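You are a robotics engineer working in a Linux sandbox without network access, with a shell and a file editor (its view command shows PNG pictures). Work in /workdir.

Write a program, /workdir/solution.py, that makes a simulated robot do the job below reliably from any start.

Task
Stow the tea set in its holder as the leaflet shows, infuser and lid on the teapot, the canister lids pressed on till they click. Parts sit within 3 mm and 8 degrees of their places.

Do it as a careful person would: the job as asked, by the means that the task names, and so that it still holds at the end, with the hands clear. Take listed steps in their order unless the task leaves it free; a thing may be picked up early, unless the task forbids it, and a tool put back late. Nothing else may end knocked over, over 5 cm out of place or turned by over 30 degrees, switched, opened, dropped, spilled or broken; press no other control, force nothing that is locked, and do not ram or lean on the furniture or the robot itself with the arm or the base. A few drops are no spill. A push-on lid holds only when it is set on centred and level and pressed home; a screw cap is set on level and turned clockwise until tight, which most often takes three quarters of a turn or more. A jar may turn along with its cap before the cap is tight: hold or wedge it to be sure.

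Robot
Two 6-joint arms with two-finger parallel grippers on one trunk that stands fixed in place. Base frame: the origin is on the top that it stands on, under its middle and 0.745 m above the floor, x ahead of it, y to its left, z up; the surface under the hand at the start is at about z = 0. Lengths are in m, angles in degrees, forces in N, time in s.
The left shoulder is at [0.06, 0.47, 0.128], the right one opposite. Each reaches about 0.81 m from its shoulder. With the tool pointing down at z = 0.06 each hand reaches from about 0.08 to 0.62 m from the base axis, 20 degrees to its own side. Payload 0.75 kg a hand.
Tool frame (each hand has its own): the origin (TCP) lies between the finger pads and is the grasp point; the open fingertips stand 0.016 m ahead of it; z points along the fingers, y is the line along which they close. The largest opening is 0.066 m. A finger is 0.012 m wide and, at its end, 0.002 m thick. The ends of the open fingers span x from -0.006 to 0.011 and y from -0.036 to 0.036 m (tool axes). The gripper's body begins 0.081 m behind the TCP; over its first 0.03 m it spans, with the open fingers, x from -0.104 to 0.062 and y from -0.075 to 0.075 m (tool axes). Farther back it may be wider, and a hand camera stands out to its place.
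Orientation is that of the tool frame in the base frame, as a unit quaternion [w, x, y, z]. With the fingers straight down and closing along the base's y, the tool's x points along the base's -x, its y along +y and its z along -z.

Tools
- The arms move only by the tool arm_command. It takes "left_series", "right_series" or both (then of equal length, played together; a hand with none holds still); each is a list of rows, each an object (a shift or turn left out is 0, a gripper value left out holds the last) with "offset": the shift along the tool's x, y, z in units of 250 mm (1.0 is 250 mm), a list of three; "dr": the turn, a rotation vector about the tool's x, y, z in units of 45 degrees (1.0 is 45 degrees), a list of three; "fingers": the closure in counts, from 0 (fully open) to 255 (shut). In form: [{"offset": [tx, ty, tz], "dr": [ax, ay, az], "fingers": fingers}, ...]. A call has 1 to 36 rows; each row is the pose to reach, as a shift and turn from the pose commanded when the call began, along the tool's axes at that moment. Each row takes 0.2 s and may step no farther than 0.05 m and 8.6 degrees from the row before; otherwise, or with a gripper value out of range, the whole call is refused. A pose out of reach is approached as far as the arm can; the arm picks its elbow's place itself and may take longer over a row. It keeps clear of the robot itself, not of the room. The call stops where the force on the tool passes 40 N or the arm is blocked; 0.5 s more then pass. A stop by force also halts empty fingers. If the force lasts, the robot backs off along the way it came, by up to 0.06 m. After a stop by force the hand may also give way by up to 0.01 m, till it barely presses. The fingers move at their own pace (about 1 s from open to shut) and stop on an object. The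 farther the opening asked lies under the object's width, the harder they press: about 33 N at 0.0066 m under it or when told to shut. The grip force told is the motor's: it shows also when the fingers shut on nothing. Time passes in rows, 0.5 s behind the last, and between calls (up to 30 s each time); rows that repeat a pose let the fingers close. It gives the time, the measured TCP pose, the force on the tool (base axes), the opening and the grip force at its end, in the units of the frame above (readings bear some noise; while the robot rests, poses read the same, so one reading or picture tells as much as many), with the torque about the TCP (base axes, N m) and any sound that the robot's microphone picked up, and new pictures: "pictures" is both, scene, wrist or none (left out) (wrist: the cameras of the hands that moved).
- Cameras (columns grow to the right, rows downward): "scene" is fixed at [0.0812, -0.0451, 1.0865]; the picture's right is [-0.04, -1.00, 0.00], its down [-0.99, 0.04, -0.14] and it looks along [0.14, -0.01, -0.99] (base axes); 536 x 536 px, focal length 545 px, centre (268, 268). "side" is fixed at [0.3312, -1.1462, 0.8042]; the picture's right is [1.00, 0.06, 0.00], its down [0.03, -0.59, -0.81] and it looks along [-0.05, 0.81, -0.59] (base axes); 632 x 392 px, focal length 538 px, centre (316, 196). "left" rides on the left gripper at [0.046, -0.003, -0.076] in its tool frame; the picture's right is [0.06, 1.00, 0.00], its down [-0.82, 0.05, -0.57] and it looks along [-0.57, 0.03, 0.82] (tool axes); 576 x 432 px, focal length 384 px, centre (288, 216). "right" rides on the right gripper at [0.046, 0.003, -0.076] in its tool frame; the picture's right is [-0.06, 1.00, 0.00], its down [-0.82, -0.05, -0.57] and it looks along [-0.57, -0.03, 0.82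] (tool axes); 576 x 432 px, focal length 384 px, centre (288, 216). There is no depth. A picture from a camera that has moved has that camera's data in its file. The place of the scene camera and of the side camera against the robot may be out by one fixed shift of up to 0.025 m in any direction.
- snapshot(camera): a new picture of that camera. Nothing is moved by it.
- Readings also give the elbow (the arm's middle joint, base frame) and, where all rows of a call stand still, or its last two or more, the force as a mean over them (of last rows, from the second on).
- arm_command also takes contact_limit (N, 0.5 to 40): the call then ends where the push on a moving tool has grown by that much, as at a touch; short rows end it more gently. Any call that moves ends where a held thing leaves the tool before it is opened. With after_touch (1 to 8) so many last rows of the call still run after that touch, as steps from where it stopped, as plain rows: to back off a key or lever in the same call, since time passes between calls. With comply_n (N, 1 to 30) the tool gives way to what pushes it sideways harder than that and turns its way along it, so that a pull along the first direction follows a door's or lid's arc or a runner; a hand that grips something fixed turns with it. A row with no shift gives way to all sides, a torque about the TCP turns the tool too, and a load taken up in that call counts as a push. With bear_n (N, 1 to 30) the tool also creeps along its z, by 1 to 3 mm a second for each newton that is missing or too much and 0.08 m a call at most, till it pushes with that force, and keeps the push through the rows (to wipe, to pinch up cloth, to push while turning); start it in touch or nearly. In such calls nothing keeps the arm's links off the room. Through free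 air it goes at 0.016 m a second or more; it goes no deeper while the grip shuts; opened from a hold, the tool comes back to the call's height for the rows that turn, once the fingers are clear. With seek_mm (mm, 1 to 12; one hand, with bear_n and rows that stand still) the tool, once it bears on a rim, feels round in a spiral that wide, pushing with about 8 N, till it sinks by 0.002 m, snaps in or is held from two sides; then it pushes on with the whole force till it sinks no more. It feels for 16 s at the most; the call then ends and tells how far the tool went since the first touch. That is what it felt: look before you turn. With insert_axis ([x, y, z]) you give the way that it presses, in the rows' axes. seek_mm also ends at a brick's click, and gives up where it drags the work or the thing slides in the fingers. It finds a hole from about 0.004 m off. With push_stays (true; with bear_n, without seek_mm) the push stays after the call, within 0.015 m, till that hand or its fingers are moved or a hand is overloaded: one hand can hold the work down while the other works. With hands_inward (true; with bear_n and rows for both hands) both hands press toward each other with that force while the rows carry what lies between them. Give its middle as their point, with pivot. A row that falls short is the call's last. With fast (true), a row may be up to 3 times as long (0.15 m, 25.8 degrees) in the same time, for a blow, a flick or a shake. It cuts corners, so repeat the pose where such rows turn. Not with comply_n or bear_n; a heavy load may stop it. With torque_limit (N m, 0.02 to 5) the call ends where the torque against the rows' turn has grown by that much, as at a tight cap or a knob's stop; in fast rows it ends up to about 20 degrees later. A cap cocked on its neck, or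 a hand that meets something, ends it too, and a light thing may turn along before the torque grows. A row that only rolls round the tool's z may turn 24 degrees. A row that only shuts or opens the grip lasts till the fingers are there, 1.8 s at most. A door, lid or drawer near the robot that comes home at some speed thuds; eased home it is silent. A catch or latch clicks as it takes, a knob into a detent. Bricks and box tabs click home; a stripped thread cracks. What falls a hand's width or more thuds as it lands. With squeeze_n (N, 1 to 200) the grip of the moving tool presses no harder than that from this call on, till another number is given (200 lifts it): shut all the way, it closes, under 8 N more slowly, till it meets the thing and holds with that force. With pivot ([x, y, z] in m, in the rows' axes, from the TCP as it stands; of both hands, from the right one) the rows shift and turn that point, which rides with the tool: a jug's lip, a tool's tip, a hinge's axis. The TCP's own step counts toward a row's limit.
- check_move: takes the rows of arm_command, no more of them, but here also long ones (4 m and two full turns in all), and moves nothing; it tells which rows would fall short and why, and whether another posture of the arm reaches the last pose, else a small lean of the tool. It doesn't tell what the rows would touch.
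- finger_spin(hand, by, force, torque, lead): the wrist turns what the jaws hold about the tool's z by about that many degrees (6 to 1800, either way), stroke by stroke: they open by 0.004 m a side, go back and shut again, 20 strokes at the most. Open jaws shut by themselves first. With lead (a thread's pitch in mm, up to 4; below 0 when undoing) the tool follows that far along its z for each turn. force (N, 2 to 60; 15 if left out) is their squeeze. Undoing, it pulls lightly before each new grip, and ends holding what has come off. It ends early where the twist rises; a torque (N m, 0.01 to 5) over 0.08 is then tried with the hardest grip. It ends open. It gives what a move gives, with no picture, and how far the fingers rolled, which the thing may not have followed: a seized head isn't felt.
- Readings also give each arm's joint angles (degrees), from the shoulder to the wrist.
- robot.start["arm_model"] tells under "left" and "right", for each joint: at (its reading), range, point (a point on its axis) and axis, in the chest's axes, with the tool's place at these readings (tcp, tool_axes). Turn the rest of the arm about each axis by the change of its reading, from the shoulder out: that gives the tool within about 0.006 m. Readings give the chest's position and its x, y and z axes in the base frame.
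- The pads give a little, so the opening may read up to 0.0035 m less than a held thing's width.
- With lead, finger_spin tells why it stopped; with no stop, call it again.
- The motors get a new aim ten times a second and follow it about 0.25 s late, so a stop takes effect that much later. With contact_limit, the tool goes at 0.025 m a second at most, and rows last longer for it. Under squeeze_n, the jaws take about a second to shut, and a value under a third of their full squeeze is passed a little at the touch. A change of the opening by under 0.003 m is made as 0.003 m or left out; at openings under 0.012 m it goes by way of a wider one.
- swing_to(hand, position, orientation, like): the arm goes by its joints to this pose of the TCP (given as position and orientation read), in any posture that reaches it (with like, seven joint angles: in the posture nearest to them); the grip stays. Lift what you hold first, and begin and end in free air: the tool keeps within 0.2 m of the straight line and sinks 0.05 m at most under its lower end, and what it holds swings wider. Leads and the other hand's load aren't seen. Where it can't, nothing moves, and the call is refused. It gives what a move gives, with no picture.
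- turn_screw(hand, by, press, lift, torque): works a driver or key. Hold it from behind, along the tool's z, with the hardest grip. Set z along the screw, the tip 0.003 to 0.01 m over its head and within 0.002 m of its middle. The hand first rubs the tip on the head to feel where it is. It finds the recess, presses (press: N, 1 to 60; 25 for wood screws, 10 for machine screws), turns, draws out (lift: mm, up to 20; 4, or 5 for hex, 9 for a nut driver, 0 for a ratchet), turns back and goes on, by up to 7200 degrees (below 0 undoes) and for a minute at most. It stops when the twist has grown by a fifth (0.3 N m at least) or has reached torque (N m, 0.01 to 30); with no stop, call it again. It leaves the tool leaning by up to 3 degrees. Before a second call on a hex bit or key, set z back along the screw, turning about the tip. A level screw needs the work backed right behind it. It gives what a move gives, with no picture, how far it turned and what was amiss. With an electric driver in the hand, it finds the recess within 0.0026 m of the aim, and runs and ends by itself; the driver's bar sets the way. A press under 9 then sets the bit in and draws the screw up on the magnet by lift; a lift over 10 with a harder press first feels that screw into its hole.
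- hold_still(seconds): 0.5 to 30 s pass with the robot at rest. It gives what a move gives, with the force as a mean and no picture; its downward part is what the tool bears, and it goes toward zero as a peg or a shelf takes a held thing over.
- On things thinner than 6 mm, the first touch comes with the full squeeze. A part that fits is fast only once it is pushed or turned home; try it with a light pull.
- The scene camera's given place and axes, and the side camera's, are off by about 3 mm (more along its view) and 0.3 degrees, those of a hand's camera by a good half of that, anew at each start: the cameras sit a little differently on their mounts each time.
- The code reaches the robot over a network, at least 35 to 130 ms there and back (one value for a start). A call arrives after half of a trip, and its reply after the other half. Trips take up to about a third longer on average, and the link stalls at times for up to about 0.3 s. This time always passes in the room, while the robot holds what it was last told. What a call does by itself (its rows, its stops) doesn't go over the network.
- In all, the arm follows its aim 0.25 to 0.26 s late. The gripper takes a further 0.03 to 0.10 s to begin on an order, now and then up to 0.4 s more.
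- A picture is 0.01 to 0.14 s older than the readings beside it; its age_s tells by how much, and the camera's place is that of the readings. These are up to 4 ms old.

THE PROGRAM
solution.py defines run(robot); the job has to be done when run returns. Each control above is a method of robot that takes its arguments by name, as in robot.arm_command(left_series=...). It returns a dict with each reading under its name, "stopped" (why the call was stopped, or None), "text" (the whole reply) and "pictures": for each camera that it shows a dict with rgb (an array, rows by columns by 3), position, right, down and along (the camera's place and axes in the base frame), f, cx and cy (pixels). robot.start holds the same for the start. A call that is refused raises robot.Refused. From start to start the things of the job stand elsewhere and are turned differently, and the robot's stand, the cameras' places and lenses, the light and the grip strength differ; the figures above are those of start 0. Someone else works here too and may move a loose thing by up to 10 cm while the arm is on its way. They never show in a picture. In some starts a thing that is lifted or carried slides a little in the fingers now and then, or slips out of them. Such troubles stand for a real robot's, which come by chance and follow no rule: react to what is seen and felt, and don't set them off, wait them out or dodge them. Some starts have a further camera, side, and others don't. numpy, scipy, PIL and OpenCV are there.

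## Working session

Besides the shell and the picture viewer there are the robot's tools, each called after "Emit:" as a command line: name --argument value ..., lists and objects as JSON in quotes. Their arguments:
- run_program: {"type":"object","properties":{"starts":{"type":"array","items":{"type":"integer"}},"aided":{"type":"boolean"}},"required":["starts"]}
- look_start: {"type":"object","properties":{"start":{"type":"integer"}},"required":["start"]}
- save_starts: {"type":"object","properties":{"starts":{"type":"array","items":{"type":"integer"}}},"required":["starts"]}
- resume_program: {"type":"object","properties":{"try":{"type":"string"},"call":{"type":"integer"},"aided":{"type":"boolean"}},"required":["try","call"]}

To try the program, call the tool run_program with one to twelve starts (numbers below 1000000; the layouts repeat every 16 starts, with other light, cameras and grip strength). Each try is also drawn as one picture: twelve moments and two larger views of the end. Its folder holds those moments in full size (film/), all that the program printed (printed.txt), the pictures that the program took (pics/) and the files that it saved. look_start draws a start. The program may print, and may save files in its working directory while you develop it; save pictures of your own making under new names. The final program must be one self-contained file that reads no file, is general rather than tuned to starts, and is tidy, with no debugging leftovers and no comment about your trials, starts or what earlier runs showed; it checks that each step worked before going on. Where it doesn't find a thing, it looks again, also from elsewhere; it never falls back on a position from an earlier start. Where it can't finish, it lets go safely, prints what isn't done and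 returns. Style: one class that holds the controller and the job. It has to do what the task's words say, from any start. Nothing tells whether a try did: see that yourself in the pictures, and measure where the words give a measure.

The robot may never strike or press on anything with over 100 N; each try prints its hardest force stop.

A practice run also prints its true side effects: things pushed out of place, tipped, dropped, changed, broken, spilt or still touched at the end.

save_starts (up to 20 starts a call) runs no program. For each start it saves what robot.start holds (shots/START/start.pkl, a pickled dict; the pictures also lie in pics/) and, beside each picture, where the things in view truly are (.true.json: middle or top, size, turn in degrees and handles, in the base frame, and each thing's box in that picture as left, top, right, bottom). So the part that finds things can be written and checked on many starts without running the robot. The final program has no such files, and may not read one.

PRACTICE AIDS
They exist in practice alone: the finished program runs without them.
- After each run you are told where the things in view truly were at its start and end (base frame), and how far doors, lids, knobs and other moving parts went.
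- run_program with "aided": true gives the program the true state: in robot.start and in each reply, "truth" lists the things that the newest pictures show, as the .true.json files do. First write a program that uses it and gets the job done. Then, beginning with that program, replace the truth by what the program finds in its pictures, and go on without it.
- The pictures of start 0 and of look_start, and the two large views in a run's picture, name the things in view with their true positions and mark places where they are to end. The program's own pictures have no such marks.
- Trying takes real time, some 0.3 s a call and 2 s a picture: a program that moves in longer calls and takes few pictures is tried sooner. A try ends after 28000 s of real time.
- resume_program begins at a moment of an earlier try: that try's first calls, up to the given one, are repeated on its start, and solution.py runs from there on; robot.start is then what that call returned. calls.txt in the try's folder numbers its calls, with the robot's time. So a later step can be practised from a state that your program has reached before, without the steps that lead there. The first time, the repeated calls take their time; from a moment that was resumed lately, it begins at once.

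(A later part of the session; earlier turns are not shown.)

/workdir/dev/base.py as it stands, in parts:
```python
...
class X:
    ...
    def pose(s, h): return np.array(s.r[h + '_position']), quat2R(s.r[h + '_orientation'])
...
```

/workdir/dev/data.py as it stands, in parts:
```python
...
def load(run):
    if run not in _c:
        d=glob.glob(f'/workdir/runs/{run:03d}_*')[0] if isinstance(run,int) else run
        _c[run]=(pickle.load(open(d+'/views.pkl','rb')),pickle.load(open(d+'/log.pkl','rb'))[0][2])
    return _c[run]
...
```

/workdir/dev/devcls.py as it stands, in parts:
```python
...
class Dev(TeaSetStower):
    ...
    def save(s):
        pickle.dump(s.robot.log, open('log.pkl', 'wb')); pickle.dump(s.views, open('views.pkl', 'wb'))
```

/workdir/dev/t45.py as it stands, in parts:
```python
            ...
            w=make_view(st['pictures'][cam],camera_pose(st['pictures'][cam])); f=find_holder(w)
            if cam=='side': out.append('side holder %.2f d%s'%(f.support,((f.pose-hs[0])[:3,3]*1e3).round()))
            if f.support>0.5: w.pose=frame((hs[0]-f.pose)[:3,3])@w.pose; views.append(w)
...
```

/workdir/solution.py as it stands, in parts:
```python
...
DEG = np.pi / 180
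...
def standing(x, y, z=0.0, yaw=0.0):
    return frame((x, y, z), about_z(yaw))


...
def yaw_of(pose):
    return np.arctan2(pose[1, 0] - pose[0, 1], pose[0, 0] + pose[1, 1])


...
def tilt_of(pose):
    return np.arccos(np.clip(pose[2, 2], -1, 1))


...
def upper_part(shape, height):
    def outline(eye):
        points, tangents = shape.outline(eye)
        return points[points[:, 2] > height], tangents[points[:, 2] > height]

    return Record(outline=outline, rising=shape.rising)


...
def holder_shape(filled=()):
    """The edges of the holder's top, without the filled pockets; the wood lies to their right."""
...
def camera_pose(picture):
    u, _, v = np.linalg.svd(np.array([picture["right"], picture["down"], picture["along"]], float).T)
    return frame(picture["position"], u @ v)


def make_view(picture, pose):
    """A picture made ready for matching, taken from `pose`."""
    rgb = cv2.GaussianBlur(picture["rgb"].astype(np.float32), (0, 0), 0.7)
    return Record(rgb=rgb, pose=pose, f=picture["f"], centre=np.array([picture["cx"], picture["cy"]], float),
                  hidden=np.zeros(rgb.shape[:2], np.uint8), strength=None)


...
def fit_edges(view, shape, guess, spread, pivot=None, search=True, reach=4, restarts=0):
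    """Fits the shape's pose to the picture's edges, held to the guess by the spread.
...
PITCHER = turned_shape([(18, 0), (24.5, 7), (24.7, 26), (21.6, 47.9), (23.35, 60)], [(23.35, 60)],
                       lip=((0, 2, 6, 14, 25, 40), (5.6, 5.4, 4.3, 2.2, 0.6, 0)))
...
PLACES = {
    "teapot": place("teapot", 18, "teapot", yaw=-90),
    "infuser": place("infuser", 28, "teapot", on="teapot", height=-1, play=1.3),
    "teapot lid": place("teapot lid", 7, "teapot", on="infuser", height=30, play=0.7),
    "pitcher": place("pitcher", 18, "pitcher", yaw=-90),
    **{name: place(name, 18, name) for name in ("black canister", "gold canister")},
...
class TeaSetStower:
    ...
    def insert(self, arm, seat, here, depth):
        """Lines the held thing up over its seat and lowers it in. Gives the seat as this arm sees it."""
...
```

View /workdir/v/a.png

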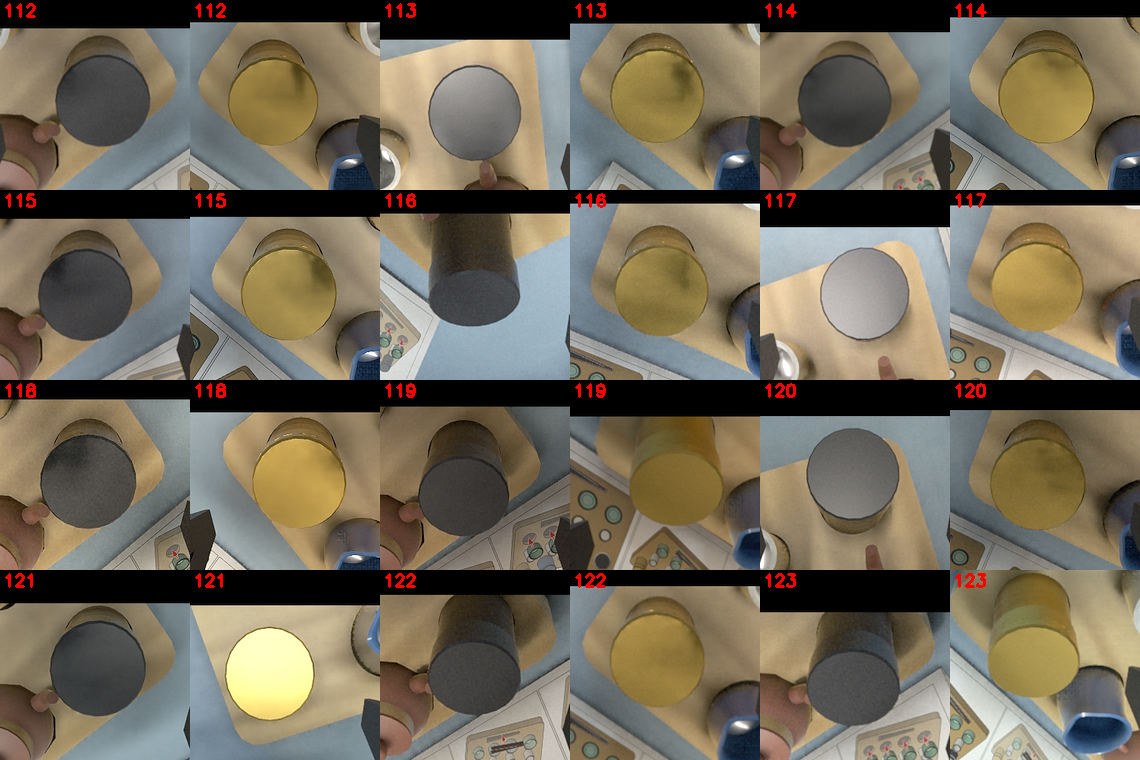

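```bash
cd /workdir; cat > /tmp/q.py <<'E'
import sys,glob,json,numpy as np,cv2
from PIL import Image
d='/workdir/runs/036_start117'; J=sorted(glob.glob(d+'/pics/*.json'),key=lambda f:int(f.split('/')[-1].split('_')[0]))
out=[]
for f in J:
    c=json.load(open(f)); n=int(f.split('/')[-1].split('_')[0])
    if 200<n<300 and 'scene' not in f: print(f.split('/')[-1],c['position'],c['along'])
E
python /tmp/q.py
```

```text
201_left.json [0.3987, 0.029, 0.1901] [0.4813, -0.7005, -0.5268]
205_right.json [0.2336, -0.2228, 0.1986] [-0.3187, 0.4308, -0.8443]
208_right.json [0.2321, -0.2215, 0.1657] [-0.3171, 0.4362, -0.8421]
214_right.json [0.2303, -0.2195, 0.1405] [-0.3235, 0.4288, -0.8435]
216_right.json [0.4243, -0.1065, 0.1593] [0.4144, -0.4929, -0.7651]
218_right.json [0.423, -0.1044, 0.1517] [0.4074, -0.4998, -0.7643]
227_right.json [0.4246, -0.1021, 0.147] [0.4059, -0.5055, -0.7614]
229_right.json [0.4253, -0.1048, 0.1462] [0.3777, -0.4826, -0.7903]
244_right.json [0.4219, -0.1023, 0.2053] [0.388, -0.486, -0.7831]
246_right.json [0.202, -0.2333, 0.2065] [0.1286, 0.0889, -0.9878]
249_right.json [0.1952, -0.2431, 0.1773] [0.127, 0.0955, -0.9873]
255_right.json [0.1856, -0.2602, 0.1618] [0.1267, 0.0944, -0.9875]
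258_right.json [0.4534, 0.045, 0.1787] [-0.0345, -0.189, -0.9813]
260_right.json [0.4554, 0.0482, 0.1691] [-0.064, -0.2114, -0.9753]
269_right.json [0.4582, 0.0473, 0.1697] [-0.0579, -0.2106, -0.9759]
271_right.json [0.4581, 0.0459, 0.161] [-0.0721, -0.2044, -0.9762]
276_right.json [0.4606, 0.0444, 0.1678] [-0.0704, -0.2043, -0.9763]
278_right.json [0.458, 0.0451, 0.1592] [-0.0749, -0.1883, -0.9792]
289_right.json [0.4595, 0.0426, 0.1719] [-0.0697, -0.1792, -0.9813]
291_right.json [0.4559, 0.0487, 0.173] [-0.0701, -0.2177, -0.9735]
```

```bash
cd /workdir; cat > /tmp/q.py <<'E'
import sys,glob,json,numpy as np,cv2
from PIL import Image
d='/workdir/runs/036_start117/pics/'; J=sorted(glob.glob(d+'*.json'),key=lambda f:int(f.split('/')[-1].split('_')[0]))
for f in J:
    c=json.load(open(f)); n=int(f.split('/')[-1].split('_')[0])
    if 290<n<375 and 'scene' not in f: print(f.split('/')[-1],c['position'],c['along'])
ims=[]
for n in (255,258,260,271,278,291):
    im=np.clip((np.array(Image.open(d+f'{n}_right.png').convert('RGB').resize((432,324)))/255.)**0.7*280,0,255).astype(np.uint8); cv2.putText(im,str(n),(3,20),0,0.7,(255,0,0),2); ims.append(im)
Image.fromarray(np.vstack([np.hstack(ims[:3]),np.hstack(ims[3:])])).save('/workdir/v/a.png')
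E
python /tmp/q.py
```

```text
291_right.json [0.4559, 0.0487, 0.173] [-0.0701, -0.2177, -0.9735]
302_right.json [0.1937, -0.2402, 0.1527] [0.1642, -0.0204, -0.9862]
310_right.json [0.2206, -0.2287, 0.205] [0.1812, -0.0147, -0.9833]
312_right.json [0.2034, -0.3493, 0.1658] [-0.084, 0.8402, -0.5358]
315_right.json [0.1999, -0.3349, 0.1372] [-0.085, 0.8414, -0.5337]
320_right.json [0.1968, -0.3164, 0.1226] [-0.0963, 0.8466, -0.5235]
323_right.json [0.4156, -0.0231, 0.1467] [0.4722, 0.7086, -0.5243]
326_right.json [0.4155, -0.0236, 0.1356] [0.4699, 0.7118, -0.5221]
337_right.json [0.3967, -0.0546, 0.1726] [0.4713, 0.7103, -0.5229]
339_right.json [0.495, -0.4036, 0.1953] [0.5443, 0.0834, -0.8347]
343_right.json [0.4966, -0.4036, 0.166] [0.5437, 0.087, -0.8348]
349_right.json [0.4964, -0.4029, 0.1435] [0.5295, 0.087, -0.8439]
351_right.json [0.4207, -0.2472, 0.1708] [0.4232, 0.3435, -0.8384]
353_right.json [0.4202, -0.2462, 0.1623] [0.4222, 0.3397, -0.8405]
364_right.json [0.4207, -0.2466, 0.2078] [0.4242, 0.3283, -0.8439]
366_right.json [0.1716, -0.347, 0.171] [0.1244, 0.0911, -0.988]
369_right.json [0.1657, -0.3545, 0.1384] [0.1149, 0.0862, -0.9897]
374_right.json [0.1603, -0.3697, 0.1351] [0.1135, 0.1033, -0.9882]
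```

View /workdir/v/a.png

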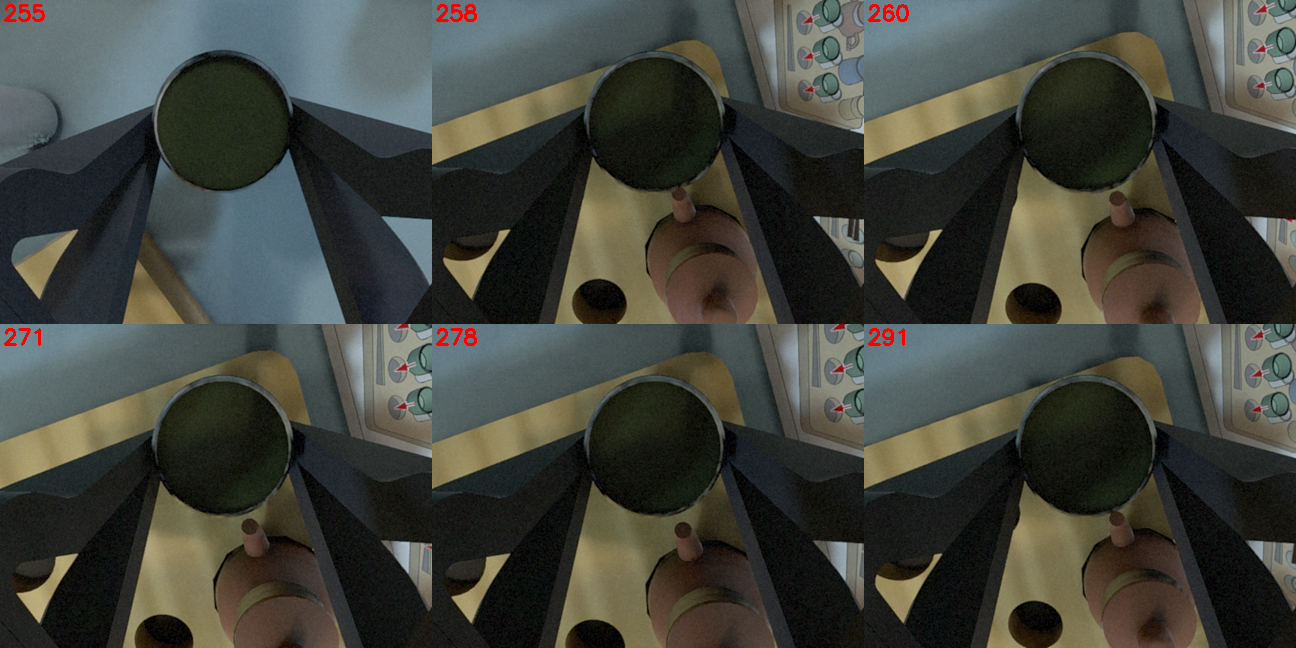

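```bash
cd /workdir; cat > /tmp/q.py <<'E'
import sys,glob,json,numpy as np,cv2
sys.path.insert(0,'/workdir')
from solution import *
from PIL import Image
np.set_printoptions(linewidth=200,suppress=True,precision=2)
d='/workdir/runs/036_start122/pics/'; J=sorted(glob.glob(d+'*right.json'),key=lambda f:int(f.split('/')[-1].split('_')[0]))
ims=[]
for f in J:
    c=json.load(open(f)); n=int(f.split('/')[-1].split('_')[0]); R=np.array([c['right'],c['down'],c['along']])
    for tag,p in (('start',(0.078,-0.335,0.05)),('seat',(0.424,-0.031,0.06))):
        q=R@(np.array(p)-c['position']); u=q[:2]/q[2]*c['f']+(c['cx'],c['cy'])
        if 0.03<q[2]<0.17 and abs(u[0]-288)<70 and 0<u[1]<330: print(n,tag,c['position'],c['along'],u)
E
python /tmp/q.py
```

```text
195 start [0.0838, -0.3322, 0.2109] [0.0684, 0.2459, -0.9669] [296.37 103.37]
199 start [0.0812, -0.3376, 0.1778] [0.0687, 0.2398, -0.9684] [297.85 122.03]
204 start [0.0784, -0.3519, 0.1546] [0.0671, 0.2415, -0.9681] [305.   177.09]
206 seat [0.4223, -0.0215, 0.1728] [0.0908, -0.2626, -0.9607] [297.06 139.62]
209 seat [0.4227, -0.0234, 0.1592] [0.1058, -0.2748, -0.9557] [294.88 129.07]
222 seat [0.4327, -0.0428, 0.221] [0.1095, -0.2523, -0.9614] [296.94  68.37]
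406 seat [0.3198, -0.0308, 0.1716] [0.5218, 0.1076, -0.8462] [231.41 283.96]
408 seat [0.3196, -0.0329, 0.16] [0.527, 0.0987, -0.8442] [235.96 305.19]
421 seat [0.32, -0.0308, 0.1949] [0.5286, 0.1114, -0.8416] [237.56 243.  ]
614 seat [0.3224, -0.0316, 0.1947] [0.5253, 0.1076, -0.8441] [241.37 241.32]
616 seat [0.4333, -0.0408, 0.2154] [0.1052, -0.2588, -0.9601] [296.1   69.37]
```

```bash
cd /workdir; cat > /tmp/q.py <<'E'
import sys,glob,json,numpy as np,cv2
sys.path.insert(0,'/workdir')
from solution import *
from PIL import Image
np.set_printoptions(linewidth=200,suppress=True,precision=2)
d='/workdir/runs/036_start122/pics/'; ims=[]
for n in (204,209,222,616):
    c=json.load(open(d+f'{n}_right.json')); c['rgb']=np.array(Image.open(d+f'{n}_right.png').convert('RGB'))
    v=make_view(c,camera_pose(c)); im=np.clip((c['rgb']/255.)**0.7*280,0,255).astype(np.uint8)
    if n>210:
        H=standing(0.347,0.02); h=fit_edges(v,holder_shape(['teapot'] if n<300 else list(PLACES)),H,(17,17,8,3,3,3),v.pose[:3,3],reach=20); h=fit_edges(v,holder_shape(['teapot','pitcher'] if n<300 else list(PLACES)),h.pose,(3,3,3,1,1,1),v.pose[:3,3],reach=5)
        seat=h.pose@PLACES['pitcher'].pose; sh=upper_part(PITCHER,0.018)
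        for g in (0,-5,-10,5):
            f=fit_edges(v,sh,seat@standing(0,0,0,g*DEG),(2,2,2.5,2.5,2.5,3),None,reach=5,restarts=12); m=inv(seat)@f.pose
            print(n,'holder %.2f'%h.support,'guess',g,'->',m[:3,3]*1e3,'yaw %.1f tilt %.1f sup %.2f'%(yaw_of(m)/DEG,tilt_of(m)/DEG,f.support))
    im=cv2.resize(im[0:260,150:440],None,fx=2,fy=2,interpolation=cv2.INTER_CUBIC); cv2.putText(im,str(n),(3,20),0,0.7,(255,0,0),2); ims.append(im)
Image.fromarray(np.vstack([np.hstack(ims[:2]),np.hstack(ims[2:])])).save('/workdir/v/a.png')
E
python /tmp/q.py
```

```text
222 holder 0.83 guess 0 -> [-0.14  0.68 -0.05] yaw -4.0 tilt 0.8 sup 0.86
222 holder 0.83 guess -5 -> [-0.2   0.51 -0.02] yaw -4.6 tilt 1.0 sup 0.86
222 holder 0.83 guess -10 -> [-0.24  0.34 -0.03] yaw -5.4 tilt 1.2 sup 0.86
222 holder 0.83 guess 5 -> [-0.08  0.87 -0.11] yaw -3.1 tilt 0.7 sup 0.83
616 holder 0.12 guess 0 -> [ 0.19 -0.47  2.04] yaw -0.2 tilt 1.2 sup 0.18
616 holder 0.12 guess -5 -> [ 0.01 -0.48  1.33] yaw -4.8 tilt 1.1 sup 0.19
616 holder 0.12 guess -10 -> [-0.56 -0.57  0.52] yaw -10.0 tilt 1.4 sup 0.19
616 holder 0.12 guess 5 -> [-1.09 -0.59 -0.27] yaw 4.9 tilt 1.6 sup 0.20
```

View /workdir/v/a.png

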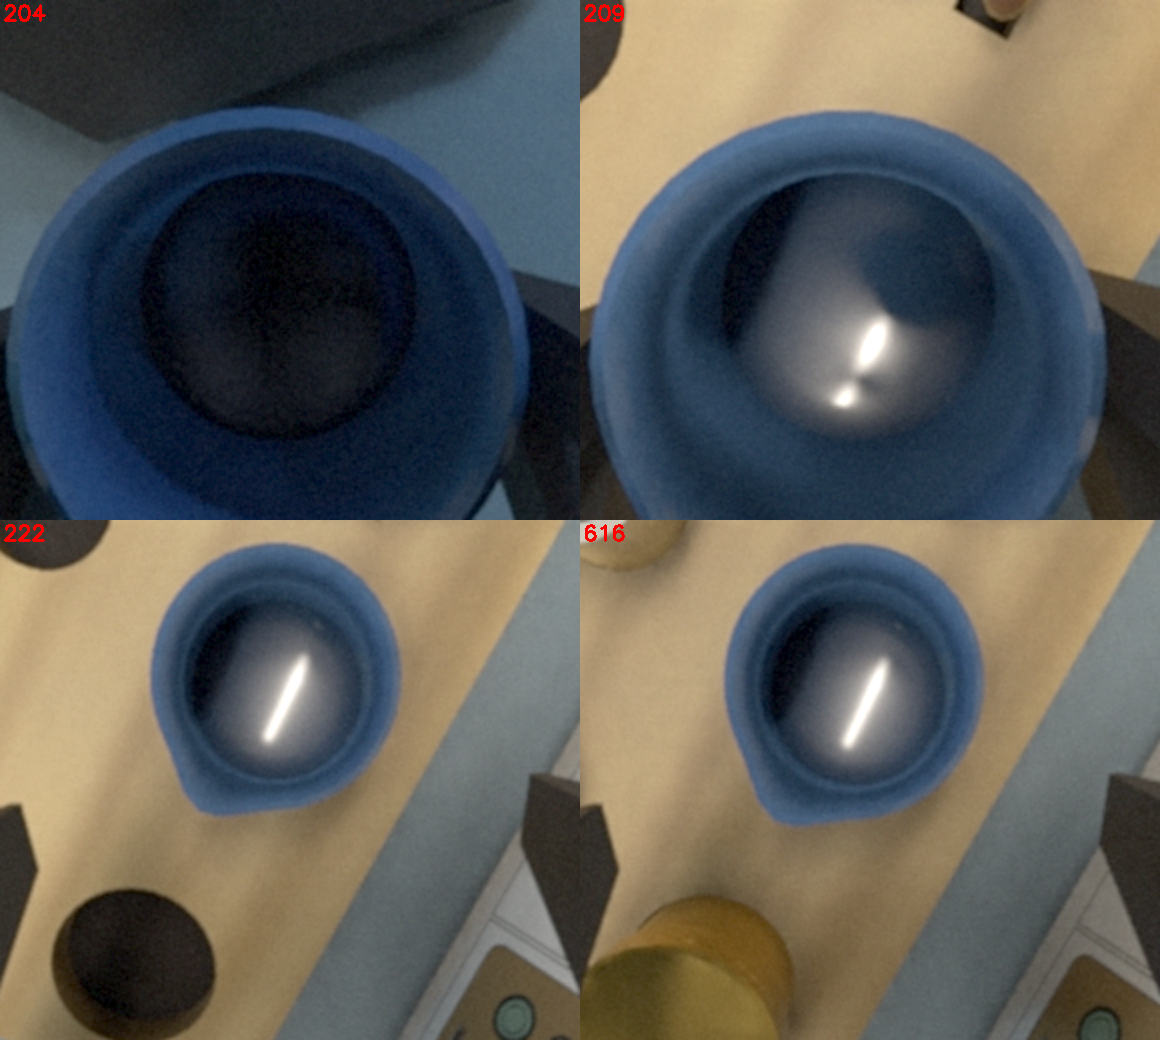

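```bash
cd /workdir; md5sum solution.py; grep -nE "open\(|pickle|truth|trace|print\(|^import|^from|^class |^def run" solution.py; echo; grep -nE "^\s*#|  # " solution.py | grep -v "# ------" | cut -c1-150; tail -8 solution.py
```

```text
88f55de1beac9592e6c3fc88e22e0015  solution.py
8:import itertools
9:from collections import Counter
10:from contextlib import suppress
11:from types import SimpleNamespace
13:import cv2
14:import numpy as np
15:from numpy.linalg import inv, norm
16:from scipy.optimize import least_squares
17:from scipy.spatial.transform import Rotation
25:class Record(SimpleNamespace):
1039:class Setback(Exception):
1043:class NoWay(Setback):
1047:class Lost(Setback):
1051:class TeaSetStower:
1997:                print(f"Setback: {setback}.")
2001:        print("That step is given up.")
2026:        print(f"Not done: {', '.join(self.undone())}." if self.undone() else "The tea set is stowed.")
2029:def run(robot):

123:# Plans keep to the easy range of the joints; the moves that carry them out may use the full range.
162:# For each joint: how briskly its aim crosses the friction when it turns back, and how much of its last miss is made up.
164:# How far into its friction the aim of a resting joint may lie; beyond that, the heavy ones creep.
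166:# An arm's error: six joint offsets, six joint gains, the shift and turn of its base, the turn of its camera.
238:# An outline is a pair of arrays, edge points and their tangents, for a given place of the eye.
595:# Red and blue against green, in logarithms and relative to the table. White, steel and black are plain.
615:# The tongs go in heel first: tilted, and a little toward their tips.
629:# In the leaflet's order.
646:# For the table, y is counted from its middle. Its left end is against a wall, and an urn stands beyond its right end.
650:# The point of the holder to look at (y toward the arm's side), the hand's height, and its turn and lean in degrees.
667:# Posts are upright cylinders: x, y, radius, top. These are the camera mast and the feet of the arms.
747:# The ways that are tried between two poses: so much higher, and drawn in so far or else by the joints.
1060:        # Till they have been seen, the hands keep clear of where the holder, the leaflet and the wall may be.
1358:            # Between its shoulder and the wall, the left arm would be caught in a corner.
1710:            # Their height and slope hardly show from here, and are left as they were unless that fits worse.
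1831:            # From the front a slope looks like a turn, for which their trench has no room.
1842:        # A pocket leaves a part little play. In a stack the play adds up, and a rim beneath can look like its own.
                if not self.undone():
                    break
        self.persist(self.withdraw)
        print(f"Not done: {', '.join(self.undone())}." if self.undone() else "The tea set is stowed.")


def run(robot):
    TeaSetStower(robot).run()
```

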